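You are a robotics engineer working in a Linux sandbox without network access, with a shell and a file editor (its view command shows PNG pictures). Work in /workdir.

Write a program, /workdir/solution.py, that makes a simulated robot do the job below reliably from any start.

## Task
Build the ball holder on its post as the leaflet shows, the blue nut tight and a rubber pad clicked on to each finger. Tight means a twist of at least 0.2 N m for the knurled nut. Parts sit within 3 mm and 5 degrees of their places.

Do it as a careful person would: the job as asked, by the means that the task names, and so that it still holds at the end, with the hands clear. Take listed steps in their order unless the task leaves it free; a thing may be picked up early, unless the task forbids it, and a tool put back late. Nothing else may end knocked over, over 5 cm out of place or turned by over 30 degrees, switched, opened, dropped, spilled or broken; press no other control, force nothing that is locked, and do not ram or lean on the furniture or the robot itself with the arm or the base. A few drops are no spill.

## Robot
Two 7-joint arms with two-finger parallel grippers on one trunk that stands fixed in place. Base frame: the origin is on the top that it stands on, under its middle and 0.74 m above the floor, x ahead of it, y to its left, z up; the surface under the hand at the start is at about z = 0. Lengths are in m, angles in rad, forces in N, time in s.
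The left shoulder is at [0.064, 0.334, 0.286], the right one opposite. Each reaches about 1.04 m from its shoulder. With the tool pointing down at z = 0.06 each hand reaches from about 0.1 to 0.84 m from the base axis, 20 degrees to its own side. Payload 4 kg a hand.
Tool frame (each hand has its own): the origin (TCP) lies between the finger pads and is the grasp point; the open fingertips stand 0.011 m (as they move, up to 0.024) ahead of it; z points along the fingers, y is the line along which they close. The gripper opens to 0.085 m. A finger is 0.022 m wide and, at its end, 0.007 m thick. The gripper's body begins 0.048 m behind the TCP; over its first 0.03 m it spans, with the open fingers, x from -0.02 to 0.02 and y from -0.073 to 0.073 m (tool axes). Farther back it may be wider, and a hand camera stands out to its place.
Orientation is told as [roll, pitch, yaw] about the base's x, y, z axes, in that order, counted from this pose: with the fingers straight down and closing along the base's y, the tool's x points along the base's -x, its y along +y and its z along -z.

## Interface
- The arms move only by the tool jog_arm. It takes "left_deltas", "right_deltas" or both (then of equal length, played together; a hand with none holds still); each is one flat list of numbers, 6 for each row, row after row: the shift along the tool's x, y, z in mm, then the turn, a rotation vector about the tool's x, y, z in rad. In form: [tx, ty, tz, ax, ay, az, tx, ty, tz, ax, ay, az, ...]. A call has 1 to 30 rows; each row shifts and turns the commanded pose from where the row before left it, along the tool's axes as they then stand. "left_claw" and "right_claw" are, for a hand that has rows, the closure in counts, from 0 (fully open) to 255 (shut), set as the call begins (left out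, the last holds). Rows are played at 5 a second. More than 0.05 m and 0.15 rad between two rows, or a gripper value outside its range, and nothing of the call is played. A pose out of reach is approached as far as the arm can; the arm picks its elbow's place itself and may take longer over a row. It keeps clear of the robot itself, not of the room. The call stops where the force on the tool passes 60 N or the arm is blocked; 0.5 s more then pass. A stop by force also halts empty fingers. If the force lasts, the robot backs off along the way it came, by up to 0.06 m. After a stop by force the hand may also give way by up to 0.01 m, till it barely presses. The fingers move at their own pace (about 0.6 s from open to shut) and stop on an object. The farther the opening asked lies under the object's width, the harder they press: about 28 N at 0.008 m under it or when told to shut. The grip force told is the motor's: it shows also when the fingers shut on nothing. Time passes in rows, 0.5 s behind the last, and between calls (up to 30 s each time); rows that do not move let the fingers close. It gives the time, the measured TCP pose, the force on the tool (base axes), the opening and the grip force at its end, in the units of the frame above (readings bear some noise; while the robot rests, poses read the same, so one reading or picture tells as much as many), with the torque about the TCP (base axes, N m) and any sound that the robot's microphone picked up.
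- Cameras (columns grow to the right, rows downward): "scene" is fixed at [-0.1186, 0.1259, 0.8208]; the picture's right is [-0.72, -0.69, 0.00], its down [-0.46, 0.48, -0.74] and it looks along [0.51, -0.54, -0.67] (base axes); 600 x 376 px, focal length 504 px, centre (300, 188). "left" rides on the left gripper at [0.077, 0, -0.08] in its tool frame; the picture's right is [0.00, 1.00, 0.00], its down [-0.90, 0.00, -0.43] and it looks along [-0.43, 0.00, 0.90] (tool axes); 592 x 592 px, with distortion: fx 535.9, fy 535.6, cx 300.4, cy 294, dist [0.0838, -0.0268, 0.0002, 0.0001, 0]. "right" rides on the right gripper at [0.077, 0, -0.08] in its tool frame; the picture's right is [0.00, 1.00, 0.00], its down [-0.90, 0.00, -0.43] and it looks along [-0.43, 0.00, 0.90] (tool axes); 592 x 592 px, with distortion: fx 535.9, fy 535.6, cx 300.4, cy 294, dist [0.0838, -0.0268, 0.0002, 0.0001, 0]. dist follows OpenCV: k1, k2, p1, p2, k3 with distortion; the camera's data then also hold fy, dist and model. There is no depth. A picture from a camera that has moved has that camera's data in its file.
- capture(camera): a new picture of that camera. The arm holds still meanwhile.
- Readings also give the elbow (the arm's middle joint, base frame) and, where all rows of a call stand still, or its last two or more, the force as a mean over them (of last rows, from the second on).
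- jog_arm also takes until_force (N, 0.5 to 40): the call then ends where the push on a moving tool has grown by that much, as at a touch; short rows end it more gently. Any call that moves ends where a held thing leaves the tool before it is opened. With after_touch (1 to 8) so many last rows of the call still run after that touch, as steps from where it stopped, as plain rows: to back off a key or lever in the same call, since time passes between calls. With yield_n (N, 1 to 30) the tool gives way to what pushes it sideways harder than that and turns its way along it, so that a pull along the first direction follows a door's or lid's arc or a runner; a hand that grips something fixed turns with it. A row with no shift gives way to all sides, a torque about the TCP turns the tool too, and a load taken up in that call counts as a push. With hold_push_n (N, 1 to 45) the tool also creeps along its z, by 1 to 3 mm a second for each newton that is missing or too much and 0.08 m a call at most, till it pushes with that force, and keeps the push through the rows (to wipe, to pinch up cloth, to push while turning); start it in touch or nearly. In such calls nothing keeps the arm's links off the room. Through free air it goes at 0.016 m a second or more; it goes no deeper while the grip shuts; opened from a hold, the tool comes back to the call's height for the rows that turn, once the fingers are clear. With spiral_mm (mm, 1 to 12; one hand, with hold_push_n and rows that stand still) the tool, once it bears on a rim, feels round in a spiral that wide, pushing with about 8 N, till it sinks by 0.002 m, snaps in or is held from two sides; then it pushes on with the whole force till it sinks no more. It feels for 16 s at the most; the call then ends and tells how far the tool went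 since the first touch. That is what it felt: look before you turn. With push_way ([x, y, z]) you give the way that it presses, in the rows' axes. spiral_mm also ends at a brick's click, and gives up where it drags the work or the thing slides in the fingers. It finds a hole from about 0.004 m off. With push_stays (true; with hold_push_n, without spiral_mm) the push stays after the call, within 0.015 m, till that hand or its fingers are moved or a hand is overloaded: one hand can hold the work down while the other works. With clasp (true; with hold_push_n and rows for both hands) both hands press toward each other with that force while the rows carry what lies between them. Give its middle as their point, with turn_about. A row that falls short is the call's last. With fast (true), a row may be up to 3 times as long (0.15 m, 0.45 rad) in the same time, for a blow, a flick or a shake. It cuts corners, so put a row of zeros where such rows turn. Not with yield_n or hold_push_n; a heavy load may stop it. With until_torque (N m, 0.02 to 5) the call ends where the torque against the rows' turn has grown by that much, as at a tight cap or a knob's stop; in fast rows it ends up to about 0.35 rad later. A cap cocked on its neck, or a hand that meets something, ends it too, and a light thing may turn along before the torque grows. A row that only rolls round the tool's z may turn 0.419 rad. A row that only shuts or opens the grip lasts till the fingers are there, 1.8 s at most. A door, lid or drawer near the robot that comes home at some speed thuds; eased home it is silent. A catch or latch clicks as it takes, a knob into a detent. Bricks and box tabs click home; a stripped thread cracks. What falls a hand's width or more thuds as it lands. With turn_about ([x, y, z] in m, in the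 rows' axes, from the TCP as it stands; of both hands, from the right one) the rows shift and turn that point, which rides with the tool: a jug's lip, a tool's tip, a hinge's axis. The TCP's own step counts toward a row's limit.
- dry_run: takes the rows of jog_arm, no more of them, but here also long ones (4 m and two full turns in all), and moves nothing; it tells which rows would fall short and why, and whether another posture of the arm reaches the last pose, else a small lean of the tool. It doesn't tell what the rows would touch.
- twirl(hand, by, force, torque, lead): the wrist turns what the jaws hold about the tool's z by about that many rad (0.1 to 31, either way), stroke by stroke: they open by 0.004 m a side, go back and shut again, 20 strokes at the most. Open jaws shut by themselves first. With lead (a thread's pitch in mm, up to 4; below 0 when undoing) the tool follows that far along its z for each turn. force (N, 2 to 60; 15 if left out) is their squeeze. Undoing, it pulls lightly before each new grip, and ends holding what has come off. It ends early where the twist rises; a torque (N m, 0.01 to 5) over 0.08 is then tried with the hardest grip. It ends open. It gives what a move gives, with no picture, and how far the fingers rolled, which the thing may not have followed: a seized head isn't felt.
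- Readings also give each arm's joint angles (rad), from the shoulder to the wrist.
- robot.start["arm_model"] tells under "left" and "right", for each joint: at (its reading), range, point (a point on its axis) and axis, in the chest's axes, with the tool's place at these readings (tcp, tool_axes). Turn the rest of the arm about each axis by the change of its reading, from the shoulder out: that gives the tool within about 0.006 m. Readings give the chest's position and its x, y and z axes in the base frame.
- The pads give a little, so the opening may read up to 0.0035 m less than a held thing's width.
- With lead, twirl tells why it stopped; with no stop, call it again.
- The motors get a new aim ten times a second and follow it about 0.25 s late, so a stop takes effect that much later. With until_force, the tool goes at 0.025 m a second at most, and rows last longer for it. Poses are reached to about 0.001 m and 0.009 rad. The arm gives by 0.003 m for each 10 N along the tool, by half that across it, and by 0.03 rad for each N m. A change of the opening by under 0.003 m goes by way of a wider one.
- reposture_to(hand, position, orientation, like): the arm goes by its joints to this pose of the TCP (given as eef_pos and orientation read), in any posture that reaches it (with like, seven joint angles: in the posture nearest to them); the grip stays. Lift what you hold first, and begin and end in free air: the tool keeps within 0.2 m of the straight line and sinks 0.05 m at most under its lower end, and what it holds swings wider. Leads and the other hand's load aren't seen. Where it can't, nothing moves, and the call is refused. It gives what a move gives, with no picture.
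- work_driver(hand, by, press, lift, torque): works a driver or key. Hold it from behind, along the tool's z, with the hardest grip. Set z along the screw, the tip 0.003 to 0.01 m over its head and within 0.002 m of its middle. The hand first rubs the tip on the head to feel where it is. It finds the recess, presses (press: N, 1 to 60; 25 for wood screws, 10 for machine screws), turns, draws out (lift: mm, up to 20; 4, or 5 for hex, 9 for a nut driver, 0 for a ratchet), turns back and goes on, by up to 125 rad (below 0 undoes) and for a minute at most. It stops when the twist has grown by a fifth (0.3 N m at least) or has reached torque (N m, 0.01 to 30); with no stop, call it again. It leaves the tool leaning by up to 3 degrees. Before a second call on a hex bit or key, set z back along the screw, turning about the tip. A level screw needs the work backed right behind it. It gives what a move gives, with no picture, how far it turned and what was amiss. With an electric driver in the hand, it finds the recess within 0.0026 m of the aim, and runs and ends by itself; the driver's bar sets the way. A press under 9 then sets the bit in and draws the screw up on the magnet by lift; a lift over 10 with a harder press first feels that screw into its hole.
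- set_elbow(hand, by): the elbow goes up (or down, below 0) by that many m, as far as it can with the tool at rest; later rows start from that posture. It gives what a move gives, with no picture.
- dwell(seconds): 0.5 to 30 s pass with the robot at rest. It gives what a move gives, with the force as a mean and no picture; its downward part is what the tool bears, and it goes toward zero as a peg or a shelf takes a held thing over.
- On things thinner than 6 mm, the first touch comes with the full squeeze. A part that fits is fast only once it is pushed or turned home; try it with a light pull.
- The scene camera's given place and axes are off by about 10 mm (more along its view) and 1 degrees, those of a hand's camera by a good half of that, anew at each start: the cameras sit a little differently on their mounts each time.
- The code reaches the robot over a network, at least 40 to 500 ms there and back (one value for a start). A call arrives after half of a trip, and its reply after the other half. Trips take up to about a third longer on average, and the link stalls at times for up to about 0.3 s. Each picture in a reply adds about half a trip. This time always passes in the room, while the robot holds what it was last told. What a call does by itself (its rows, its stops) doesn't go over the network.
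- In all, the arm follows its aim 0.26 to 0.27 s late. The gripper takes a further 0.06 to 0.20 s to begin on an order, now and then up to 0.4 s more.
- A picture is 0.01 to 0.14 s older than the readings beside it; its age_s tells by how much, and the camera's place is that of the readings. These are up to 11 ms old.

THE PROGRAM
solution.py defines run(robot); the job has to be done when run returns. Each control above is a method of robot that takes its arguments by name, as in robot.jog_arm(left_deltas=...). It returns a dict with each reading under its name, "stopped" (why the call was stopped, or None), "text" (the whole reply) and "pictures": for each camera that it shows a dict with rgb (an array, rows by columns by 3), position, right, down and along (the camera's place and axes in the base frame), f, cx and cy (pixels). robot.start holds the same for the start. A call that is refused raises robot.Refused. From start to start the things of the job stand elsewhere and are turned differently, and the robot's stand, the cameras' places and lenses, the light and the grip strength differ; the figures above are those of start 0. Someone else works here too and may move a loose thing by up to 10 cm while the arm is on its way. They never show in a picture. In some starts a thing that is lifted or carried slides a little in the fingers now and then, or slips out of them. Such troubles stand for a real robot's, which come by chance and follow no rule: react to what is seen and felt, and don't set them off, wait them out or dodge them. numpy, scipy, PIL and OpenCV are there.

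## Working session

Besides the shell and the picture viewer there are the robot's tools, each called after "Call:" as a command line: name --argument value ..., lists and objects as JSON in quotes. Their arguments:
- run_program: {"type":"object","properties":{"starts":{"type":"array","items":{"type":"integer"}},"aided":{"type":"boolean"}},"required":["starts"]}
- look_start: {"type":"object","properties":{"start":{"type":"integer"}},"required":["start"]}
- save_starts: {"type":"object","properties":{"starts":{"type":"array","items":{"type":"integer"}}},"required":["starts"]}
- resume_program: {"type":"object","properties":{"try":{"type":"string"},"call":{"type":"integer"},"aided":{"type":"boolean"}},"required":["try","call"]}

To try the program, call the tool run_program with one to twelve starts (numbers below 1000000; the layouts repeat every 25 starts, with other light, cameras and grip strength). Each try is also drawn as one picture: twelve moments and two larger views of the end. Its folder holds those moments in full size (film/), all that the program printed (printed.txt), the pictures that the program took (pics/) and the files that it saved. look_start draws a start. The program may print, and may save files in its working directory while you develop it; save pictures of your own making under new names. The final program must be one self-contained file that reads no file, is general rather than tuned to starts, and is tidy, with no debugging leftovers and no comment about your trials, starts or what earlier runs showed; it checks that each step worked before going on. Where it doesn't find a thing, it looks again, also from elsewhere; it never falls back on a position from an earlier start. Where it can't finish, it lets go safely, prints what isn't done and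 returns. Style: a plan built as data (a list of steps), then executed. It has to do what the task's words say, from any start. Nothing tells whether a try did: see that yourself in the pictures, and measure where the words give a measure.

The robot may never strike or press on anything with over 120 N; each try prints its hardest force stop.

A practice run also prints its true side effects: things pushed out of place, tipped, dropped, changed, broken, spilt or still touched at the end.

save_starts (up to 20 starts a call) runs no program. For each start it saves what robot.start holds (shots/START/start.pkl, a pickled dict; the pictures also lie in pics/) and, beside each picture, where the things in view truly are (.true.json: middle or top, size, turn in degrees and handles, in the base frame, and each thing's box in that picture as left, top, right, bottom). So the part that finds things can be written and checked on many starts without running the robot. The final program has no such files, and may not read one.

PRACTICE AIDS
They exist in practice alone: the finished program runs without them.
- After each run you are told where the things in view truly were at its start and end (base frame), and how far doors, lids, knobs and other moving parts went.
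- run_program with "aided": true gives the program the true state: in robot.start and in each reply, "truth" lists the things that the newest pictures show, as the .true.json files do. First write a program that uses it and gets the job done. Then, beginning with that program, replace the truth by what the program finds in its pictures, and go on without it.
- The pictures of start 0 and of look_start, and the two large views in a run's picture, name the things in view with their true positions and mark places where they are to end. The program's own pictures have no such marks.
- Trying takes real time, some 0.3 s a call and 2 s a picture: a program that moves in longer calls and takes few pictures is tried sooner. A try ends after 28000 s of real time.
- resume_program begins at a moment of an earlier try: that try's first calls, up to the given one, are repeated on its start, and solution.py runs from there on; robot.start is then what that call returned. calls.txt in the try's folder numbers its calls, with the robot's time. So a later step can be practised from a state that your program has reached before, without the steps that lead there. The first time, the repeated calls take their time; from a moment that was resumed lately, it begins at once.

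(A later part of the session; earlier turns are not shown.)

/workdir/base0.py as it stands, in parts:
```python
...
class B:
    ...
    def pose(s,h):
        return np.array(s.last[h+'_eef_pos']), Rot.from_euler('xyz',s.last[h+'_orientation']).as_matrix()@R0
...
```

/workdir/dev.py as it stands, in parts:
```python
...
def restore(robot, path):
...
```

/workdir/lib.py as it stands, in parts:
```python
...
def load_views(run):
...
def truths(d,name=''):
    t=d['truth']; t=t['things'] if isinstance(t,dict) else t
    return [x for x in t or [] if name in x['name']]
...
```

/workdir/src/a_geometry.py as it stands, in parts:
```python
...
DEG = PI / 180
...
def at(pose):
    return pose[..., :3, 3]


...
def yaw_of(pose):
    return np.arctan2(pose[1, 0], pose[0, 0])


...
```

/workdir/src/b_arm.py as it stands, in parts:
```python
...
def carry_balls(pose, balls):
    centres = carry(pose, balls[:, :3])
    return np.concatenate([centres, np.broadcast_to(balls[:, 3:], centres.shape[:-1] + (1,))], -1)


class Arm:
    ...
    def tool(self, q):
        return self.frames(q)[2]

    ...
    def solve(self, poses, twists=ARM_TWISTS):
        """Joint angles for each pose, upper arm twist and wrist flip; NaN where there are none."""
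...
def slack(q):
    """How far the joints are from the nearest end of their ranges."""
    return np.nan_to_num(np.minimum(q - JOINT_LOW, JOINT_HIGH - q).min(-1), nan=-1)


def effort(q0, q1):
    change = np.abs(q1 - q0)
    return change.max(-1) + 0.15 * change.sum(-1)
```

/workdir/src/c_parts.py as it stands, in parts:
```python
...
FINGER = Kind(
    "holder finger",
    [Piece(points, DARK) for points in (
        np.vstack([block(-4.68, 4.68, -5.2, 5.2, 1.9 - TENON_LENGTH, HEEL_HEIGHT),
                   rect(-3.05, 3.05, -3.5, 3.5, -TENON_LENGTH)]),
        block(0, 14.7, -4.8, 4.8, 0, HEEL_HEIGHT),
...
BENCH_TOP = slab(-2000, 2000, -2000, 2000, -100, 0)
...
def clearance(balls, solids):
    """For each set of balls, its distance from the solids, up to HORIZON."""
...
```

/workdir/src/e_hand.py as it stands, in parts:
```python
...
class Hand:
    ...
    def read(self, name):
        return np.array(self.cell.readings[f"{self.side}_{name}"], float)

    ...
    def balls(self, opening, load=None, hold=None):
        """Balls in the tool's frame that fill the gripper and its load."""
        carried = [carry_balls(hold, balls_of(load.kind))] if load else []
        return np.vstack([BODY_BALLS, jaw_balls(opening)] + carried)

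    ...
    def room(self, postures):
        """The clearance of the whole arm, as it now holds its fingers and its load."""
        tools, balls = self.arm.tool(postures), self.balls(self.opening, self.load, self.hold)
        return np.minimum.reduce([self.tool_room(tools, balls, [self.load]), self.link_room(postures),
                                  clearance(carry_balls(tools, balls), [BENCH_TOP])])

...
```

```bash
cd /workdir; cat src/g_handling.py src/h_steps.py src/z_plan.py
```

```text
# ---------------------------------------------------------------- taking and placing

HOVER = 80.0
GUARD = 5.0

# Tool poses in a part's frame and their costs, the part's width there, the play beside each
# open jaw, and how far the part may shift and turn along the tool's axes as it is gripped.
Grips = namedtuple("Grips", "tools costs width play give")
# Poses that a part may be put in, their costs, and from how high it is lowered.
Places = namedtuple("Places", "poses costs rise")

# For each round part: its width, the height where the jaws meet it, and the height of their tips.
ROUND = {HUB.name: (58, 18, 9), DISC.name: (45, 7, 1), NUT.name: (27, 12, 3), PAD.name: (21, 11, 2)}


def round_grips(kind, leans=(0,)):
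    """Grips across a round part from above."""
    width, height, lowest = ROUND[kind.name]
    lean, yaw = grid(np.array(leans) * DEG, angles(24))
    depth = (height - lowest - 5 * np.abs(np.sin(lean))) / np.cos(lean)
    tools = shift(0, 0, height) @ rz(yaw) @ ry(lean) @ DOWN @ shift(6 * np.sign(lean), 0, depth - tip_reach(width))
    return Grips(tools, 3 * np.abs(lean), width, 6, (1, 0.1, 0.3, 0.003, 0.02, 0.03))


def belly_grips(finger, leans, best_lean):
    """Grips across the belly of a lying finger; a lean over 0 is toward its knob."""
    up = (finger.pose @ BELLY)[2, :2]
    lean, roll, flip = grid(np.array(leans) * DEG, np.array([-15, 0, 15]) * DEG, [0, PI])
    tools = (BELLY @ rz(np.arctan2(up[1], up[0]) + roll) @ ry(-PI / 2 - lean)
             @ shift(-4 * np.sign(lean), 0, 5.5 - tip_reach(20)) @ rz(PI - flip))
    jaws = carry_balls(finger.pose @ tools, np.vstack([jaw_balls(20), jaw_balls(30)]))
    short = (0.8 - (jaws[..., 2] - jaws[..., 3]).min(1)).clip(0, 2.5)
    costs = 2 * np.abs(lean - best_lean * DEG) + 1.5 * np.abs(roll) + 0.4 * flip + 0.3 * short
    return Grips(inv(finger.pose) @ raised(finger.pose @ tools, short), costs, 20.6, 5, (2, 0.1, 2, 0.1, 0.1, 0.1))


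def any_grips(thing):
    if thing.kind is FINGER:
        return belly_grips(thing, range(-45, 46, 15), 0)
    return round_grips(thing.kind, range(-45, 46, 15))


def gripper_balls(grips):
    return np.vstack([BODY_BALLS, jaw_balls(grips.width), jaw_balls(grips.width + 2 * grips.play)])


def placing_ways(hand, thing, hold, grips, places, start=None):
    tools, balls = places.poses @ inv(hold), gripper_balls(grips)
    leaving = np.vstack([balls, balls - [0, 0, 35, 0]])
    return hand.ways(raised(tools, places.rise), tools, places.costs, leaving, [thing], start)


def taking_ways(hand, thing, grips, places):
    """The ways to take a thing so that it can be put in one of the places, cheapest first."""
    tools, onward, ways = thing.pose @ grips.tools, {}, []
    for way in hand.ways(backed(tools, HOVER), tools, grips.costs, gripper_balls(grips), [thing]):
        if len(ways) >= 4 and way.cost > ways[0].cost:
            break
        if way.number not in onward:
            hold = inv(grips.tools[way.number])
            onward[way.number] = next(placing_ways(hand, thing, hold, grips, places, way.posture), None)
            if onward[way.number]:
                ways.append(way._replace(cost=way.cost + onward[way.number].cost))
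    return sorted(ways, key=lambda way: way.cost)


def take(cell, thing, grips_for, places):
    """Take a loose thing so that it can be put in one of the places; returns the hand."""
    for _ in range(3):
        grips = grips_for(thing)
        way = cheapest(taking_ways(hand, thing, grips, places) for hand in cell.workers)
        hand, before = way.hand, thing.pose
        hand.travel(way.posture)
        hand.jog(STILL, FULL_OPENING)
        thing.seen_from = np.inf
        notice(cell, hand.look(), 130)
        log("take", thing.kind.name, hand.side, thing.middle, thing.seen_from, step_of(inv(before) @ thing.pose), way.cost)
        if thing.seen_from == np.inf:
            cell.things = cell.others(thing)
            raise Setback(f"the {thing.kind.name} is not where it was")
        grips = grips_for(thing)
        goal = thing.pose @ grips.tools[way.number]
        near = hand.ways(backed(goal, HOVER)[None], goal[None], np.zeros(1), gripper_balls(grips), [thing])
        if apart(goal, backed(hand.tool, -HOVER)) < 10 and next(near, None):
            grasp(hand, thing, goal, grips)
            return hand
    raise Setback(f"the {thing.kind.name} is seen differently each time")


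def grasp(hand, thing, goal, grips):
    """Close the jaws on a thing, lift it, and check that it came along."""
    opening, entry = grips.width + 2 * grips.play, backed(goal, HOVER)
    hand.glide(backed(goal, 50), opening)
    hand.settle(goal, until_force=GUARD)
    hand.jog(STILL, 0)
    log("grasp", thing.kind.name, hand.opening, hand.read("wrist_force"))
    if not -4.5 < hand.opening - grips.width < 2.5:
        hand.jog(STILL, opening)
        raise Setback(f"the jaws did not close on the {thing.kind.name}")
    hand.load, hand.hold, hand.grips, hand.held_width = thing, inv(goal) @ thing.pose, grips, hand.opening
    hand.glide(raised(goal, 8))
    hand.glide(backed(raised(goal, 8), 35))


def measure_hold(hand, view):
    """Correct how the load lies in the jaws from a view of it."""
    thing, contact = hand.load, hand.tool @ shift(0, 0, tip_reach(hand.held_width) - 6)
    guesses = contact @ ry(np.array([0, -6, 6]) * DEG) @ inv(contact) @ hand.tool @ hand.hold
    skyline = view.skyline()
    if thing.kind is FINGER:
        skyline = np.where(view.skyline([t for t in hand.cell.others(thing) if t.kind is FINGER]) > -99, 999, skyline)
    if thing.kind is FINGER and hand.grips.width > 15:
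        guesses = (guesses[:, None] @ SPINDLE @ rz(np.array([0, -12, 12]) * DEG) @ inv(SPINDLE)).reshape(-1, 4, 4)
    found = best_match(view, skyline, thing.kind, guesses, hand.grips.give, frame=contact)
    log("hold", thing.kind.name, found.support, found.seen, step_of(inv(contact) @ found.pose @ inv(thing.pose) @ contact) * [1, 1, 1, 57, 57, 57])
    if found.support < LEAST_SUPPORT:
        raise Setback(f"the {thing.kind.name} does not lie in the jaws as it was taken")
    thing.pose, hand.hold = found.pose, inv(hand.tool) @ found.pose


def carry_to(hand, places):
    """Carry the load above the best of the places and look at it there; returns its number and the view."""
    way = cheapest([placing_ways(hand, hand.load, hand.hold, hand.grips, places)])
    hand.travel(way.posture)
    hand.jog(STILL)
    view = hand.look()
    measure_hold(hand, view)
    log("carry", way.number, way.cost, hand.posture)
    return way.number, view


def tool_for(hand, place, above=0.0):
    """The tool's pose that puts the load that high above a place."""
    return raised(place, above) @ inv(hand.hold)


def height_over(hand, place):
    return hand.load.pose[2, 3] - place[2, 3]


def release(hand):
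    """Let go of the load and draw back."""
    thing, hand.load = hand.load, None
    hand.jog(STILL, hand.held_width + 2 * hand.grips.play + 1)
    hand.glide(backed(hand.tool, 20), stride=6, until_force=GUARD)
    hand.glide(backed(hand.tool, 40))
    return thing


def free_places(cell, thing):
    """Open spots on the bench, away from the post, where a thing can be laid down."""
    post = at(cell.post.pose)
    x, y = grid(post[0] + np.arange(-180, 200, 20), post[1] + np.arange(-340, 341, 20))
    column = np.array([[0, 0, 0, 55 if thing.kind is FINGER else 25], [0, 0, 190, 100]], float)
    solids = cell.solids([thing]) + [solid for hand in cell.hands for solid in hand.column]
    room = clearance(carry_balls(shift(x, y, 0), column), solids)
    cost = np.hypot(x - thing.middle[0], y - thing.middle[1]) / 100 - room / 15
    cost[(room < 5) | (np.hypot(x - post[0], y - post[1]) < 165) | (x < 150)] = np.inf
    best = np.argsort(cost)[:min(6, np.isfinite(cost).sum())]
    lying, extra = np.eye(4)[None], np.zeros(1)
    if thing.kind is FINGER:
        side, drop = grid([PI / 2, -PI / 2], [0, 6, 12])
        lying, extra = shift(10, 0, BELLY_RADIUS + drop) @ ry(83 * DEG) @ rz(side) @ inv(BELLY), drop / 4
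    poses = shift(x[best], y[best], 0)[:, None, None] @ rz(angles(8))[:, None] @ lying
    return Places(poses.reshape(-1, 4, 4), (np.repeat(cost[best], 8)[:, None] + extra).ravel(), 30)


def relay(cell, thing):
    """Move a thing to an open spot."""
    places = free_places(cell, thing)
    hand = take(cell, thing, any_grips, places)
    place = places.poses[carry_to(hand, places)[0]]
    hand.glide(tool_for(hand, place, 5), until_force=GUARD)
    hand.press(6, 0.7, 2)
    log("relay", thing.kind.name, thing.middle, height_over(hand, place))
    release(hand)
    thing.seen_from = np.inf


def fetch(cell, kind, grips_for, places):
    """Take one of the loose parts of a kind; one that cannot be taken where it lies is first moved."""
    if not cell.loose(kind):
        survey(cell)
    things = sorted(cell.loose(kind), key=lambda thing: apart(thing.pose, cell.post.pose))
    if not things:
        raise Setback(f"no {kind.name} is to be found")
    for thing in things:
        if any(taking_ways(hand, thing, grips_for(thing), places) for hand in cell.workers):
            return take(cell, thing, grips_for, places)
    relay(cell, things[0])
    return take(cell, things[0], grips_for, places)


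# ---------------------------------------------------------------- the assembly steps

# Where a part is tried next when it lands on the rim of its hole, in steps to either side.
PROBES = np.vstack([np.zeros(3), ring(1, 0, 6), ring(1.9, 0, 10, 0.3)])


def insert(hand, place, depth, step, force, probes=PROBES):
    """Lower the load into a place that it enters that far above its seat; returns how high it stayed."""
    for probe in probes:
        hand.settle(tool_for(hand, place @ shift(*(step * probe)), depth + 2.5), until_force=GUARD)
        met = hand.press(6.5, 0.5, 2.5)
        log("probe", probe, met, height_over(hand, place) - depth, hand.read("wrist_force"))
        if height_over(hand, place) < depth - 2.2:
            break
    else:
        raise Setback(f"the {hand.load.kind.name} does not go in")
    met = hand.press(height_over(hand, place) + 2, 1, force)
    log("seat", met, height_over(hand, place), hand.read("wrist_force"), hand.read("moment"))
    return height_over(hand, place)


def clear_post(cell):
    """Move the small parts away that the built holder would overhang."""
    for thing in cell.loose(FINGER) + cell.loose(DISC) + cell.loose(NUT) + cell.loose(PAD):
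        if thing in cell.things and norm((thing.middle - at(cell.post.pose))[:2]) < 140:
            relay(cell, thing)


def mount_hub(cell):
    places = Places(cell.post.pose @ shift(0, 0, COLLAR_TOP) @ rz(angles(6) + PI / 6), np.zeros(6), 75)
    hand = fetch(cell, HUB, lambda thing: round_grips(HUB), places)
    place = places.poses[carry_to(hand, places)[0]]
    hand.settle(tool_for(hand, place, STUD_TOP - COLLAR_TOP + 4))
    insert(hand, place, HEX_TOP - COLLAR_TOP, 0.6, 10)
    hub = release(hand)
    hub.is_fitted = True
    view = hand.look()
    found = match(view, view.skyline(), HUB, place, (1, 1, 1, 0, 0, 0.1))
    log("hub", found.support, step_of(inv(place) @ found.pose) * [1, 1, 1, 57, 57, 57])
    hub.pose = place @ rz(yaw_of(inv(place) @ found.pose))


def stand_places(cell):
    """The stands' free holes, and for each its stand."""
    poses, stands = [], []
    for stand in cell.loose(STAND):
        for pose in (stand.pose @ STAND_HOLES[:, None] @ rz(angles(2))).reshape(-1, 4, 4):
            if clearance(carry_balls(raised(pose, 10), balls_of(FINGER)), cell.solids([stand])) > 12:
                poses.append(pose)
                stands.append(stand)
    return Places(np.array(poses), np.array([apart(pose, cell.post.pose) / 400 for pose in poses]), 55), stands


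def stand_finger(cell):
    places, stands = stand_places(cell)
    hand = fetch(cell, FINGER, lambda thing: belly_grips(thing, (25, 35, 45), 45), places)
    number, view = carry_to(hand, places)
    stand = stands[number]
    found = match(view, view.skyline(cell.others(stand)), STAND, stand.pose, FLAT)
    log("stand", found.support, found.seen, step_of(inv(stand.pose) @ found.pose) * [1, 1, 1, 57, 57, 57])
    place = found.pose @ inv(stand.pose) @ places.poses[number]
    stand.pose = found.pose
    hand.settle(tool_for(hand, place, TENON_LENGTH + 6))
    hand.look()
    insert(hand, place, TENON_LENGTH, 1.2, 5)
    finger = release(hand)
    hand.look()
    return finger


def heel_grips(finger):
    tools = shift(7, 0, 1) @ rz(np.array([PI, 0])) @ DOWN @ shift(0, 0, -tip_reach(10))
    return Grips(tools, np.array([0, 2]), 9.6, 2, (1, 0.1, 0.5, 0.005, 0.05, 0.01))


def socket_places(cell):
    sockets = [socket for socket in cell.fitted(HUB)[0].pose @ SOCKETS
               if all(apart(socket, finger.pose) > 8 for finger in cell.fitted(FINGER))]
    return Places(np.array(sockets), np.zeros(len(sockets)), 50)


def mount_finger(cell):
    finger = stand_finger(cell)
    snapshot(cell, "stood")  # dev
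    places = socket_places(cell)
    hand = take(cell, finger, heel_grips, places)
    place = places.poses[carry_to(hand, places)[0]]
    hand.settle(tool_for(hand, place, TENON_LENGTH + 6))
    hand.look()
    insert(hand, place, TENON_LENGTH, 0.6, 10)
    release(hand).is_fitted = True
    hand.look()


def run(robot):
    cv2.setNumThreads(1)
    cell = Cell(robot)
    for step in (find_post, calibrate_cameras, survey):
        step(cell)
```

```bash
cd /workdir; cat build.py dev.py ed.py lib.py x1.py fake.py; ls runs
```

```text
"""build.py dev [extra.py] | final"""
import glob,sys,re
s=''.join(open(f).read() for f in sorted(glob.glob('/workdir/src/*.py')))
if sys.argv[1]=='dev':
    for f in sys.argv[2:]: s+='\n\n'+open(f).read()
    s+=open('/workdir/dev.py').read()
else:
    s=''.join(l for l in s.splitlines(True) if not(l.strip().startswith('log(') or l.rstrip().endswith('# dev')))
compile(s,'solution.py','exec'); open('/workdir/solution.py','w').write(s); print(len(s.splitlines()),'lines')


# ---- dev only
import os, time, pickle, traceback
np.set_printoptions(precision=2, suppress=True, linewidth=200)
DEV = dict(calls=0, clock=0, views=[], last=None, t0=time.time())
def _fmt(a):
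    if isinstance(a, (float, np.floating)): return '%.2f' % a
    if isinstance(a, (tuple, list)): return '(' + ', '.join(map(_fmt, a)) + ')'
    return str(a)
def log(*a):
    with open('log.txt', 'a') as f: f.write('[%d %.0f] ' % (DEV['calls'], DEV['clock']) + ' '.join(map(_fmt, a)) + '\n')
def record(hand, view):
    r = DEV['last']; p = {k: v for k, v in r['pictures'][hand.side].items() if k != 'rgb'}
    with open('views.pkl', 'ab') as f:
        pickle.dump(dict(call=DEV['calls'], side=hand.side, pic=p, tool=hand.tool, mount=hand.mount, opening=hand.opening, mat=hand.mat,
                         truth=r.get('truth'), hold=hand.hold if hand.load else None, load=hand.load.kind.name if hand.load else None,
                         things=[(t.kind.name, t.pose, t.is_fitted) for t in hand.cell.things]), f)
def snapshot(cell, name):
    for_hand = lambda h: dict(mount=h.mount, rest=h.rest, mat=h.mat, load=h.load and cell.things.index(h.load), hold=h.hold, held_width=h.held_width, grips=getattr(h, 'grips', None) and tuple(h.grips))
    state = dict(things=[dict(t.__dict__, kind=t.kind.name) for t in cell.things], hands=[for_hand(h) for h in cell.hands],
                 active=cell.hands.index(cell.active), workers=[cell.hands.index(h) for h in cell.workers], calls=DEV['calls'], name=name,
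                 readings={k: v for k, v in cell.readings.items() if k != 'pictures'})
    pickle.dump(state, open('state_%d.pkl' % DEV['calls'], 'wb')); log('== snapshot', name)
def restore(robot, path):
    state = pickle.load(open(path, 'rb')); own = robot.start
    robot.start = pickle.load(open('/workdir/shots/0/start.pkl', 'rb')); cell = Cell(robot)
    cell.readings = own if 'left_eef_pos' in own else state['readings']
    for d in state['things']:
        t = Thing(None, None); t.__dict__.update(d); t.kind = KINDS.get(d['kind'], LEAFLET); cell.things.append(t)
    for h, d in zip(cell.hands, state['hands']):
        h.__dict__.update(d); h.load = None if d['load'] is None else cell.things[d['load']]
        if d.get('grips'): h.grips = Grips(*d['grips'])
    cell.active = cell.hands[state['active']]; cell.workers = [cell.hands[i] for i in state['workers']]; DEV['calls'] = state['calls']
    return cell, state['name']
class Proxy:
    def __init__(s, r): s._r = r; s.start = r.start; s.Refused = r.Refused
    def __getattr__(s, name):
        f = getattr(s._r, name)
        def call(**k):
            DEV['calls'] += 1
            r = f(**k); DEV['last'] = r; DEV['clock'] = r.get('clock', DEV['clock'])
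            with open('trace.txt', 'a') as o:
                h = k.get('hand') or k.get('camera') or ('left' if 'left_deltas' in k else 'right')
                kk = {a: (np.reshape(b, (-1, 6)).sum(0).round(2).tolist() + [len(b) // 6] if a.endswith('deltas') else np.round(b, 3).tolist() if isinstance(b, list) else b) for a, b in k.items() if a not in ('like', 'hand')}
                o.write('[%d %.1f] %s %s' % (DEV['calls'], DEV['clock'], name, kk))
                if h + '_eef_pos' in r:
                    o.write(' -> %s w%.1f F%s M%s' % (np.array(r[h + '_eef_pos']) * 1000, r[h + '_width'] * 1000, r.get(h + '_mean force', r[h + '_wrist_force']), r[h + '_moment']))
                    if 'like' in k: o.write(' dq%.2f' % np.abs(np.array(k['like']) - r[h + '_joint angles']).max())
                    o.write(' ' + ' | '.join(l for l in r['text'].split('\n') if l and not l.startswith(('left_', 'right_', 'chest', 'clock', 'truth')))[:400])
                o.write('\n')
            return r
        return call
_run = run
def run(robot):
    c0 = time.process_time()
    try: _run(Proxy(robot))
    except Exception:
        log(traceback.format_exc()); print(traceback.format_exc()[-600:])
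    print('t', DEV['clock'], 'cpu %.0f' % (time.process_time() - c0), 'calls', DEV['calls'])
def sub(f,a,b,n=1):
    f='/workdir/'+f
    s=open(f).read(); assert s.count(a)==n,(f,a,s.count(a)); open(f,'w').write(s.replace(a,b))
def cut(f,a,b,new):
    f='/workdir/'+f
    s=open(f).read(); i=s.index(a); j=s.index(b,i) if b else len(s); open(f,'w').write(s[:i]+new+s[j:])
import glob,pickle,json,time,sys,os
def log(*a): pass
for _f in sorted(glob.glob('/workdir/src/[a-y]_*.py')): exec(compile(open(_f).read(),_f,'exec'))
from mont import mont
np.set_printoptions(precision=2,suppress=True,linewidth=170)
def bgr(v,g=0.7): return (255*(v.rgb[...,::-1]/255.)**g).astype(np.uint8)
def over(v,items,s=1,crop=None,im=None):
    im=bgr(v) if im is None else im; Q=[]
    for kind,pose in items:
        sa=inv(v.pose)@pose; p,n,_=outline(v,kind,sa); Q.append(v.pixels(carry(sa,p)))
    Q=np.vstack(Q) if Q else np.zeros((0,2)); o=np.zeros(2,int)
    if crop is not None and len(Q):
        o=np.clip(Q.min(0)-crop,0,560).astype(int); e=np.clip(Q.max(0)+crop,30,600).astype(int); im=im[o[1]:e[1],o[0]:e[0]]
        if s>20: s=s/max(im.shape[:2])
    im=cv2.resize(im,None,fx=s,fy=s,interpolation=cv2.INTER_CUBIC)
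    for q in Q:
        x,y=np.round((q-o+0.5)*s-0.5).astype(int)
        if 0<=x<im.shape[1] and 0<=y<im.shape[0]: im[y:y+1+(s>2),x:x+1+(s>2)]=(0,0,255)
    return im
def toolpose(r,h):
    T=shift(*(1000*np.array(r[h+'_eef_pos']))); T[:3,:3]=Rotation.from_euler('xyz',r[h+'_orientation']).as_matrix(); return T@DOWN
def load_views(run):
    out=[]
    with open(f'/workdir/runs/{run}/views.pkl','rb') as f:
        while True:
            try: out.append(pickle.load(f))
            except EOFError: break
    for side in('left','right'):
        fs=sorted((f for f in glob.glob(f'/workdir/runs/{run}/pics/*_{side}.png') if not os.path.basename(f).startswith('000_')),key=lambda f:int(os.path.basename(f).split('_')[0]))
        ds=[d for d in out if d['side']==side]
        for d,f in zip(ds,fs[-len(ds):] if len(fs)>len(ds) else fs): d['file']=f
    return out
def mkview(d,mount=None,mat='own'):
    p=dict(d['pic']); p['rgb']=cv2.imread(d['file'])[...,::-1].copy()
    return View(p,d['tool']@(d['mount'] if mount is None else mount),carry(d['tool'],jaw_blocks(d['opening'])),d['mat'] if isinstance(mat,str) else mat)
def resid(v,kind,pose,sk=None,reach=2.5):
    sa=inv(v.pose)@pose; p,n,k=outline(v,kind,sa); q=v.pixels(carry(sa,p))
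    sk=v.skyline() if sk is None else sk
    sh=v.holds(q,6)&(sample(sk,q[None])[0]<carry(pose,p)[:,2]+1.5); p,n,k,q=p[sh],n[sh],k[sh],q[sh]
    if not len(p): return p,q,n,k,np.zeros(0),np.zeros(0,bool)
    o,f=find_edges(v,q,n,np.array([kind.pieces[i].cue for i in k]),np.array([kind.pieces[i].role==HOLE for i in k]),reach)
    return p,q,n,k,o,f
def show(v,kind,pose,size=500,pad=12,sk=None,g=0.6):
    p,q,n,k,o,f=resid(v,kind,pose,sk)
    Q=v.project(carry(pose,points_of(kind))); a=np.clip(Q.min(0)-pad,0,560).astype(int); e=np.clip(Q.max(0)+pad,30,592).astype(int)
    im=bgr(v,g)[a[1]:e[1],a[0]:e[0]]; s=size/max(im.shape[:2]); im=cv2.resize(im,None,fx=s,fy=s,interpolation=cv2.INTER_CUBIC)
    P=lambda x: tuple(int(round(c)) for c in (x-a+0.5)*s-0.5)
    for qi,ni,oi,fi in zip(q,n,o,f):
        if fi: cv2.line(im,P(qi),P(qi+ni*oi*4),(0,255,0) if abs(oi)<1.2 else (0,0,255),1)
        else: cv2.circle(im,P(qi),1,(255,0,255),-1)
    return im
def ov(d,s=1,g=0.55,extra=()):
    v=mkview(d); items=list(extra)
    items+=[(KINDS[n],p) for n,p,f in d['things'] if n in KINDS and n!='post' and v.holds(v.project(Thing(KINDS[n],p).middle[None]),-60).all()]
    return over(v,items,s,im=bgr(v,g))
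def truths(d,name=''):
    t=d['truth']; t=t['things'] if isinstance(t,dict) else t
    return [x for x in t or [] if name in x['name']]
def ferr(d,pose):
    c=carry(pose,[[31.85,0,17.5]])[0]; T=min(truths(d,'holder finger'),key=lambda t:norm(np.array(t['centre'])*1000-c))
    return np.r_[c-np.array(T['centre'])*1000,wrapped(yaw_of(pose)-T['yaw']*DEG)/DEG,tilt_of(pose)/DEG-T['tilt']]
def run(robot):
    cv2.setNumThreads(1)
    cell, name = restore(robot, '/workdir/runs/009_start7/state_61.pkl')
    for step in (clear_post, mount_hub, mount_finger):
        step(cell); snapshot(cell, step.__name__)
from lib import *
def record(*a): pass
class Fake:
    """kinematic stand-in without pictures"""
    class Refused(Exception): pass
    def __init__(s,n):
        s.start=pickle.load(open(f'shots/{n}/start.pkl','rb')); s.r=dict(s.start); s.t=0; s.n=0
    def capture(s,camera): return s.start
    def reposture_to(s,hand,position,orientation,like):
        s.t+=0.6+np.abs(np.array(like)-s.r[hand+'_joint angles']).max()/0.33; s.n+=1
        s.r=dict(s.r); s.r.update({hand+'_eef_pos':position,hand+'_orientation':orientation,hand+'_joint angles':like,'stopped':None}); return s.r
    def jog_arm(s,**k): s.r['stopped']=None; return s.r
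002_start1
004_start1
005_start1
006_start1
006_start15
006_start18
006_start2
006_start4
006_start5
007_start0
007_start16
007_start2
007_start20
007_start21
007_start3
007_start5
007_start7
008_start0
008_start20
008_start21
008_start5
008_start7
008_start8
009_start7
010_start7
011_start7
012_start7
```

```bash
cd /workdir; ls runs/012_start7 runs/012_start7/pics runs/012_start7/film; tail -22 runs/012_start7/log.txt; tail -22 runs/012_start7/trace.txt | cut -c1-330
```

```text
runs/012_start7:
calls.txt
film
film.png
log.txt
pics
printed.txt
solution.py
state_137.pkl
state_161.pkl
state_216.pkl
trace.txt
views.pkl

runs/012_start7/film:
00_93s.png
01_119s.png
02_134s.png
03_150s.png
04_177s.png
05_198s.png
06_222s.png
07_247s.png
08_279s.png
09_313s.png
10_347s.png
11_372s.png

runs/012_start7/pics:
077_left.json
077_left.png
081_left.json
081_left.png
093_left.json
093_left.png
103_left.json
103_left.png
114_left.json
114_left.png
125_left.json
125_left.png
137_left.json
137_left.png
147_left.json
147_left.png
160_left.json
160_left.png
169_left.json
169_left.png
181_left.json
181_left.png
192_left.json
192_left.png
199_right.json
199_right.png
205_left.json
205_left.png
217_left.json
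217_left.png
221_left.json
221_left.png
253_left.json
253_left.png
256_left.json
256_left.png
[195 335] probe [1. 0. 0.] True -0.50 [-0.6  0.   0.9]
[199 340] probe [0.5  0.87 0.  ] True -0.64 [0.3 0.8 0.8]
[203 346] probe [-0.5   0.87  0.  ] True -0.62 [0.3 0.5 0.3]
[207 352] probe [-1.  0.  0.] True -0.72 [ 0.4 -0.5  1.6]
[211 359] probe [-0.5  -0.87  0.  ] False -3.64 [ 0.7  1.4 -0.2]
[212 363] seat True 1.04 [-0.4 -0.1  0.6] [-0.04 -0.01 -0.02]
[216 367] == snapshot stood
[219 372] gone holder finger ([261.33 129.65  47.97])
[219 372] take holder finger left [261.33 129.65  47.97] inf [ 0.  0.  0.  0. -0.  0.] 8.39
[219 372] Traceback (most recent call last):
  File "solution.py", line 1447, in run
    try: _run(Proxy(robot))
         ~~~~^^^^^^^^^^^^^^
  File "solution.py", line 1390, in run
    step(cell); snapshot(cell, step.__name__)
    ~~~~^^^^^^
  File "solution.py", line 1370, in mount_finger
    hand = take(cell, finger, heel_grips, places)
  File "solution.py", line 1171, in take
    raise Setback(f"the {thing.kind.name} is not where it was")
<run_path>.Setback: the holder finger is not where it was

[198 337.9] jog_arm {'left_deltas': [0.07, 0.54, -0.64, -0.0, 0.0, 0.0, 2], 'until_force': 5.0} -> [251.6 109.   71. ] w21.2 F[-0.1, 0.7, 0.6] M[0.0, -0.02, -0.02] left joints allow a turn about the tool's z of: [4.363, -1.222]
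[199 340.2] jog_arm {'left_deltas': [3.07, 5.42, 1.87, 0.0, 0.0, 0.0, 14], 'until_force': 2.5} -> [251.8 109.4  69. ] w20.7 F[0.3, 0.8, 0.8] M[0.05, -0.08, 0.01] left joints allow a turn about the tool's z of: [4.363, -1.222] | stopped in row 9 (left hand): the force on the tool changed by as much as was asked; the commanded pos
[200 341.2] jog_arm {'left_deltas': [0.06, -3.61, -0.39, -0.0, 0.0, -0.01, 2], 'until_force': 5.0} -> [253.1 108.2  72. ] w20.7 F[0.7, 0.5, -0.2] M[-0.01, 0.04, -0.02] left joints allow a turn about the tool's z of: [4.363, -1.222]
[201 342.2] jog_arm {'left_deltas': [-0.09, -0.32, 0.7, 0.0, -0.01, -0.0, 2], 'until_force': 5.0} -> [253.9 108.8  71.9] w20.7 F[0.0, -0.3, 0.2] M[0.01, 0.03, 0.01] left joints allow a turn about the tool's z of: [4.363, -1.222]
[202 343.2] jog_arm {'left_deltas': [-0.27, -0.0, -0.23, -0.0, 0.01, -0.0, 2], 'until_force': 5.0} -> [253.8 108.9  72. ] w20.7 F[0.1, 0.4, -0.5] M[-0.03, 0.01, 0.0] left joints allow a turn about the tool's z of: [4.363, -1.222]
[203 346.2] jog_arm {'left_deltas': [3.02, 5.43, 1.9, 0.0, -0.0, -0.0, 14], 'until_force': 2.5} -> [253.9 108.9  69. ] w20.7 F[0.3, 0.5, 0.3] M[0.01, -0.09, -0.02] left joints allow a turn about the tool's z of: [4.363, -1.222] | stopped in row 12 (left hand): the force on the tool changed by as much as was asked; the commanded 
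[204 347.2] jog_arm {'left_deltas': [-1.8, -2.7, -0.02, -0.0, -0.01, 0.0, 2], 'until_force': 5.0} -> [253.9 108.9  72. ] w20.7 F[1.0, 0.7, -0.3] M[0.03, -0.02, -0.01] left joints allow a turn about the tool's z of: [4.363, -1.222]
[205 348.2] jog_arm {'left_deltas': [-0.4, -0.19, 0.86, 0.0, 0.0, 0.0, 2], 'until_force': 5.0} -> [254.5 110.   71.6] w20.7 F[0.3, 0.1, 0.8] M[0.0, 0.0, -0.03] left joints allow a turn about the tool's z of: [4.363, -1.222]
[206 349.2] jog_arm {'left_deltas': [-0.29, -0.28, -0.45, -0.01, 0.0, -0.01, 2], 'until_force': 5.0} -> [254.5 110.   72.5] w20.7 F[-0.1, 0.1, -0.3] M[0.01, 0.0, -0.03] left joints allow a turn about the tool's z of: [4.363, -1.222]
[207 352.5] jog_arm {'left_deltas': [3.01, 5.44, 1.9, 0.0, -0.0, 0.0, 14], 'until_force': 2.5} -> [253.5 110.   68.9] w20.7 F[0.4, -0.5, 1.6] M[0.03, -0.09, -0.01] left joints allow a turn about the tool's z of: [4.363, -1.222] | stopped in row 14 (left hand): the force on the tool changed by as much as was asked; the commanded 
[208 353.5] jog_arm {'left_deltas': [-1.92, -2.69, -0.18, 0.0, 0.0, 0.0, 2], 'until_force': 5.0} -> [253.9 110.9  72.4] w20.7 F[0.1, 0.3, -0.2] M[-0.01, -0.02, 0.01] left joints allow a turn about the tool's z of: [4.363, -1.222]
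[209 354.5] jog_arm {'left_deltas': [0.0, 0.4, -0.09, 0.0, -0.0, -0.01, 2], 'until_force': 5.0} -> [253.3 111.4  71. ] w20.7 F[0.4, -0.1, -0.1] M[0.0, -0.02, 0.0] left joints allow a turn about the tool's z of: [4.363, -1.222]
[210 355.5] jog_arm {'left_deltas': [0.04, -1.14, -0.55, -0.01, -0.0, 0.0, 2], 'until_force': 5.0} -> [253.9 110.7  72.3] w20.7 F[0.5, 0.0, 0.0] M[0.01, 0.02, 0.01] left joints allow a turn about the tool's z of: [4.363, -1.222]
[211 358.9] jog_arm {'left_deltas': [3.01, 5.45, 1.85, 0.0, -0.0, -0.0, 14], 'until_force': 2.5} -> [253.5 109.9  66.1] w20.7 F[0.7, 1.4, -0.2] M[0.02, -0.03, 0.05] left joints allow a turn about the tool's z of: [4.363, -1.222]
[212 363.1] jog_arm {'left_deltas': [8.2, 14.56, 5.05, 0.0, 0.0, 0.0, 18], 'until_force': 5} -> [253.2 109.8  51.5] w20.7 F[-0.4, -0.1, 0.6] M[-0.04, -0.01, -0.02] left joints allow a turn about the tool's z of: [4.363, -1.396] | stopped in row 18 (left hand): the force on the tool changed by as much as was asked; the commanded 
[213 364.1] jog_arm {'left_deltas': [0.0, 0.0, 0.0, 0.0, 0.0, 0.0, 1], 'left_claw': 158} -> [253.6 110.8  51.5] w33.0 F[0.52, -0.08, -0.18] M[0.03, 0.0, 0.03] left joints allow a turn about the tool's z of: [4.363, -1.396]
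[214 365.7] jog_arm {'left_deltas': [-0.0, 0.0, -20.0, 0.0, 0.0, -0.0, 5], 'until_force': 5.0} -> [241.9  94.5  57.1] w33.0 F[-0.1, 0.4, -0.5] M[0.0, 0.02, -0.02] left joints allow a turn about the tool's z of: [4.363, -1.222]
[215 366.9] jog_arm {'left_deltas': [0.0, -0.0, -40.0, 0.0, 0.0, -0.0, 3]} -> [219.5  63.5  69.2] w33.0 F[-0.6, 0.6, -0.2] M[0.03, 0.01, 0.01] left joints allow a turn about the tool's z of: [4.363, -1.047]
[216 366.9] capture {'camera': 'left'}
[217 370.7] reposture_to {'position': [0.297, 0.129, 0.129], 'orientation': [0.0, 0.001, 3.135]} -> [297.5 129.6 128.9] w33.0 F[-0.3, 0.8, 0.1] M[0.0, -0.02, 0.01] dq0.02 
[218 372.1] jog_arm {'left_deltas': [0.0, 0.0, 0.0, 0.0, 0.0, 0.0, 1], 'left_claw': 0} -> [297.4 129.4 128.8] w85.0 F[0.31, 0.2, -0.01] M[-0.05, -0.01, 0.03] left joints allow a turn about the tool's z of: [5.236, -3.84]
[219 372.1] capture {'camera': 'left'}
```

```bash
cd /workdir; python3 -c "
from lib import *
ds=load_views('012_start7')
for d in ds[-6:]:
    print(d['call'],d['side'],d['file'][-16:],[ (t['name'],np.round(np.array(t.get('centre',t.get('top')))*1000,1).tolist(),t.get('yaw'),t.get('tilt')) for t in truths(d) if 'stand' in t['name'] or 'finger' in t['name']])
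"; cat mont.py
```

```text
167 right cs/199_right.png [('holder finger', [248.0, 119.0, 9.0], 60.0, 90), ('holder finger', [131.0, 88.0, 10.0], -106.0, 101), ('holder finger', [41.0, 207.0, 10.0], 17.0, 101), ('holder finger', [412.0, -204.0, 9.0], -104.0, 90), ('holder finger', [182.0, 31.0, 10.0], -58.0, 101), ('finger stand', [324.0, 84.0, 11.0], -91.0, 0)]
172 left ics/205_left.png [('holder finger', [248.0, 119.0, 9.0], 60.0, 90), ('holder finger', [131.0, 88.0, 10.0], -106.0, 101), ('holder finger', [41.0, 207.0, 10.0], 17.0, 101), ('holder finger', [412.0, -204.0, 9.0], -104.0, 90), ('holder finger', [182.0, 31.0, 10.0], -58.0, 101), ('finger stand', [324.0, 84.0, 11.0], -91.0, 0), ('finger stand', [340.0, -345.0, 11.0], -90.0, 0)]
183 left ics/217_left.png [('holder finger', [248.0, 119.0, 9.0], 60.0, 90), ('holder finger', [131.0, 88.0, 10.0], -106.0, 101), ('holder finger', [41.0, 207.0, 10.0], 17.0, 101), ('holder finger', [412.0, -204.0, 9.0], -104.0, 90), ('holder finger', [271.0, 131.0, 94.0], 179.0, 1), ('finger stand', [324.0, 84.0, 11.0], -91.0, 0)]
187 left ics/221_left.png [('holder finger', [248.0, 119.0, 9.0], 60.0, 90), ('holder finger', [131.0, 88.0, 10.0], -106.0, 101), ('holder finger', [41.0, 207.0, 10.0], 17.0, 101), ('holder finger', [412.0, -204.0, 9.0], -104.0, 90), ('holder finger', [271.0, 131.0, 66.0], 175.0, 1), ('finger stand', [324.0, 84.0, 11.0], -91.0, 0)]
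216 left ics/253_left.png [('holder finger', [248.0, 119.0, 9.0], 60.0, 90), ('holder finger', [131.0, 88.0, 10.0], -106.0, 101), ('holder finger', [41.0, 207.0, 10.0], 17.0, 101), ('holder finger', [412.0, -204.0, 9.0], -104.0, 90), ('holder finger', [271.0, 131.0, 40.0], 180.0, 3), ('finger stand', [323.0, 84.0, 11.0], -91.0, 0)]
219 left ics/256_left.png [('holder finger', [248.0, 119.0, 9.0], 60.0, 90), ('holder finger', [131.0, 88.0, 10.0], -106.0, 101), ('holder finger', [41.0, 207.0, 10.0], 17.0, 101), ('holder finger', [412.0, -204.0, 9.0], -104.0, 90), ('holder finger', [268.0, 141.0, 40.0], 175.0, 4), ('finger stand', [316.0, 89.0, 11.0], -95.0, 0)]
import sys, cv2, numpy as np
def mont(files, out, cols=3, scale=1.0, labels=None):
    ims=[cv2.imread(f) if isinstance(f,str) else f for f in files]
    ims=[cv2.resize(i,None,fx=scale,fy=scale,interpolation=cv2.INTER_AREA if scale<1 else cv2.INTER_CUBIC) for i in ims]
    h=max(i.shape[0] for i in ims); w=max(i.shape[1] for i in ims)
    rows=(len(ims)+cols-1)//cols
    M=np.zeros((rows*h,cols*w,3),np.uint8)
    for k,i in enumerate(ims):
        i=i.copy()
        lab=labels[k] if labels else (files[k].split('/')[-1] if isinstance(files[k],str) else str(k))
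        cv2.putText(i,str(lab),(3,14),cv2.FONT_HERSHEY_SIMPLEX,0.5,(0,255,255),1)
        M[k//cols*h:k//cols*h+i.shape[0],k%cols*w:k%cols*w+i.shape[1]]=i
    cv2.imwrite(out,M)
if __name__=='__main__':
    mont(sys.argv[4:],sys.argv[1],int(sys.argv[2]),float(sys.argv[3]))
```

```bash
cd /workdir; cat > t10.py <<'E'
from lib import *
exec(open('dev.py').read().split('class Proxy')[0].split('def record')[0].split('def log')[0])
exec('def restore'+open('dev.py').read().split('def restore')[1].split('class Proxy')[0])
class R: start={}; Refused=Exception
cell,name=restore(R(),'runs/012_start7/state_216.pkl')
h=cell.hands[1]
ds=load_views('012_start7'); goal=ds[-1]['tool']
q0=h.posture; opts=h.arm.solve(goal); 
q1=opts[np.nanargmin(np.where(slack(opts)>0.05,effort(q0,opts),np.nan))]
print(q0,q1)
qs=np.linspace(q0,q1,15)
print(h.room(qs))
f=[t for t in cell.things if t.kind is FINGER and t.pose[2,3]>20][0]; print(f.pose)
tools=h.arm.tool(qs); print(at(tools))
print(clearance(carry_balls(tools,h.balls(33)),f.solids))
print(clearance(carry_balls(tools,h.balls(33)),[BENCH_TOP]))
E
python3 t10.py; tail -8 runs/012_start7/calls.txt | cut -c1-300
```

```text
[ 1.58  1.18 -0.01  1.57  0.57  1.62 -0.85] [ 0.7   0.29  0.    2.2   0.    0.65 -0.69]
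[-27.57  -6.59  11.93   1.9   -4.35  -2.36  -0.16   3.2    6.53   7.25   6.86  12.3   21.68  32.    32.  ]
[[ -1.    -0.01  -0.   304.24]
 [  0.01  -1.     0.   129.37]
 [ -0.     0.     1.    23.04]
 [  0.     0.     0.     1.  ]]
[[219.59  63.41  68.92]
 [225.57  75.12  68.92]
 [229.91  85.57  69.13]
 [233.05  94.53  69.69]
 [235.45 101.9   70.74]
 [237.55 107.67  72.39]
 [239.8  111.93  74.76]
 [242.61 114.88  77.97]
 [246.34 116.8   82.08]
 [251.26 118.04  87.19]
 [257.58 119.    93.34]
 [265.4  120.15 100.58]
 [274.72 121.95 108.91]
 [285.46 124.88 118.32]
 [297.4  129.4  128.8 ]]
[37.86 23.66 11.93  1.9  -4.35 -2.36 -0.16  3.2   6.53  7.25  6.86 12.3  21.68 34.66 40.  ]
[29.65 35.35 36.09 36.   36.66 38.2  40.   40.   40.   40.   40.   40.   40.   40.   40.  ]
212 363.1 s jog_arm
213 364.1 s jog_arm
214 365.7 s jog_arm
215 366.9 s jog_arm
216 367.0 s capture
217 370.7 s reposture_to
218 372.1 s jog_arm
219 372.2 s capture
```

```bash
cd /workdir; cat t7.py | head -40; ls shots/0 shots/0/pics 2>/dev/null; python3 - <<'E'
import json,glob
for n in range(25):
    T={}
    for f in glob.glob(f'shots/{n}/**/*.true.json',recursive=True):
        d=json.load(open(f)); d=d['things'] if isinstance(d,dict) else d
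        for t in d:
            c=t.get('centre',t.get('top')); T[(t['name'],tuple(c))]=t
    if n==0: print(set(k[0] for k in T)); print([t for k,t in T.items() if 'leaf' in k[0] or 'post' in k[0]])
    print(n,[(k[0][:5],[round(x*1000) for x in k[1][:2]],round(t['yaw'])) for k,t in T.items() if any(w in k[0] for w in('post','stand','leaf'))])
E
```

```text
from lib import *
import lib
from fake import Fake
exec(open('dev.py').read().split('class Proxy')[0].replace('def log','def _log').replace('def record','def _rec'))
cell,name=restore(type('R',(),dict(start={}))(), 'runs/009_start7/state_61.pkl')
def desc(g,n,t): T=t.pose@g.tools[n]; return 'z',T[:3,2],'x',T[:3,0]
places,stands=stand_places(cell); print(len(stands))
for t in cell.loose(FINGER):
    g=belly_grips(t,(25,35,45),45)
    for h in cell.workers:
        t0=time.time(); w=taking_ways(h,t,g,places)
        print(t.middle,h.side,len(w),'%.1fs'%(time.time()-t0),w and (round(w[0].cost,2),desc(g,w[0].number,t),(t.pose@SPINDLE)[:3,2]))
for t in cell.loose(PAD)[:2]+cell.loose(DISC):
    t0=time.time(); pl=free_places(cell,t); g=any_grips(t); w=taking_ways(cell.hands[0],t,g,pl); print(t.middle,at(pl.poses[0]),len(w),time.time()-t0,desc(g,w[0].number,t))
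g=round_grips(DISC,(-30,0,30)); b=carry_balls(g.tools[::24],jaw_balls(45)); print((b[...,2]-b[...,3]).min(1))
print(heel_grips(None).tools[0])
shots/0:
pics
start.pkl

shots/0/pics:
000_left.json
000_left.png
000_left.true.json
000_right.json
000_right.png
000_right.true.json
000_scene.json
000_scene.png
000_scene.true.json
{'knurled nut', 'air coupling', 'rubber pad', 'clamp disc', 'holder hub', 'holder finger'}
[]
0 []
1 [('finge', [390, -195], -90)]
2 [('finge', [390, -195], -90)]
3 [('finge', [399, -224], -97), ('leafl', [654, -50], -91), ('finge', [390, 235], -90)]
4 [('finge', [390, -195], -90)]
5 [('finge', [390, -195], -90), ('finge', [390, 235], -90)]
6 []
7 [('leafl', [604, -133], -89), ('finge', [324, 84], -91)]
8 [('finge', [353, -670], -72)]
9 []
10 [('finge', [383, -716], -68), ('leafl', [656, -468], -91)]
11 [('leafl', [653, 20], -89), ('finge', [390, -195], -90)]
12 []
13 [('finge', [390, 235], -90)]
14 []
15 [('finge', [390, -195], -90)]
16 [('leafl', [558, -87], -88), ('finge', [276, -290], -93)]
17 []
18 [('leafl', [604, -168], -91)]
19 []
20 [('finge', [390, 235], -90), ('finge', [390, -195], -90)]
21 [('leafl', [554, -7], -91)]
22 [('leafl', [655, -32], -90)]
23 [('leafl', [612, -18], -75), ('finge', [336, -199], -94)]
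24 []
```

```bash
cd /workdir; cat t5.py | head -40; python3 - <<'E'
from lib import *
for n in (0,5,7,8,20,21):
    w=pickle.load(open(f'world{n}.pkl','rb')); print(n,type(w),[(k,at(p)[:2].round(),round(yaw_of(p)/DEG)) for k,p,f in w if k in('post','finger stand','leaflet')])
E
```

```text
from lib import *
import lib
from fake import Fake
P={0:(315,-480),5:(315,20),7:(265,-130),8:(315,-480),20:(315,20),21:(215,20)}; M=pickle.load(open('M8.pkl','rb'))
for r,p in P.items():
    ds=[d for d in load_views(f'008_start{r}') if d['mat'] is not None]
    views=[mkview(d,M[r,d['side']]@shift(0,0,0.45)) for d in ds]
    cell=Cell(Fake(r)); cell.things=[Thing(POST,shift(*p,0),True)]
    L=[]; lib.log=lambda *a: L.append(a)
    t0=time.time(); cell.things.append(Thing(LEAFLET,leaflet_in(views,cell.post),True))
    for v in views: notice(cell,v)
    print(r,'%.1f'%(time.time()-t0),dict(Counter(t.kind.name for t in cell.things if not t.is_fitted)),[l for l in L if l[0]=='gone' or l[3]<0.65])
    pickle.dump([(t.kind.name,t.pose,t.is_fitted) for t in cell.things],open(f'world{r}.pkl','wb'))
0 <class 'list'> [('post', array([ 315., -480.]), 0), ('leaflet', array([ 550., -465.]), 0), ('finger stand', array([ 378., -218.]), 4), ('finger stand', array([ 389., -696.]), 0)]
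5 <class 'list'> [('post', array([315.,  20.]), 0), ('leaflet', array([560.,  10.]), 2), ('finger stand', array([390., 235.]), 0), ('finger stand', array([ 389., -195.]), 0)]
7 <class 'list'> [('post', array([ 265., -130.]), 0), ('leaflet', array([ 508., -132.]), 2), ('finger stand', array([323.,  84.]), -1), ('finger stand', array([ 340., -345.]), 0)]
8 <class 'list'> [('post', array([ 315., -480.]), 0), ('leaflet', array([ 559., -480.]), 1), ('finger stand', array([ 389., -265.]), 0), ('finger stand', array([ 352., -669.]), 19)]
20 <class 'list'> [('post', array([315.,  20.]), 0), ('leaflet', array([532., -52.]), 7), ('finger stand', array([390., 235.]), 0), ('finger stand', array([ 390., -195.]), 0)]
21 <class 'list'> [('post', array([215.,  20.]), 0), ('leaflet', array([458.,  -5.]), 0), ('finger stand', array([289., 235.]), 0), ('finger stand', array([ 307., -218.]), 2)]
```

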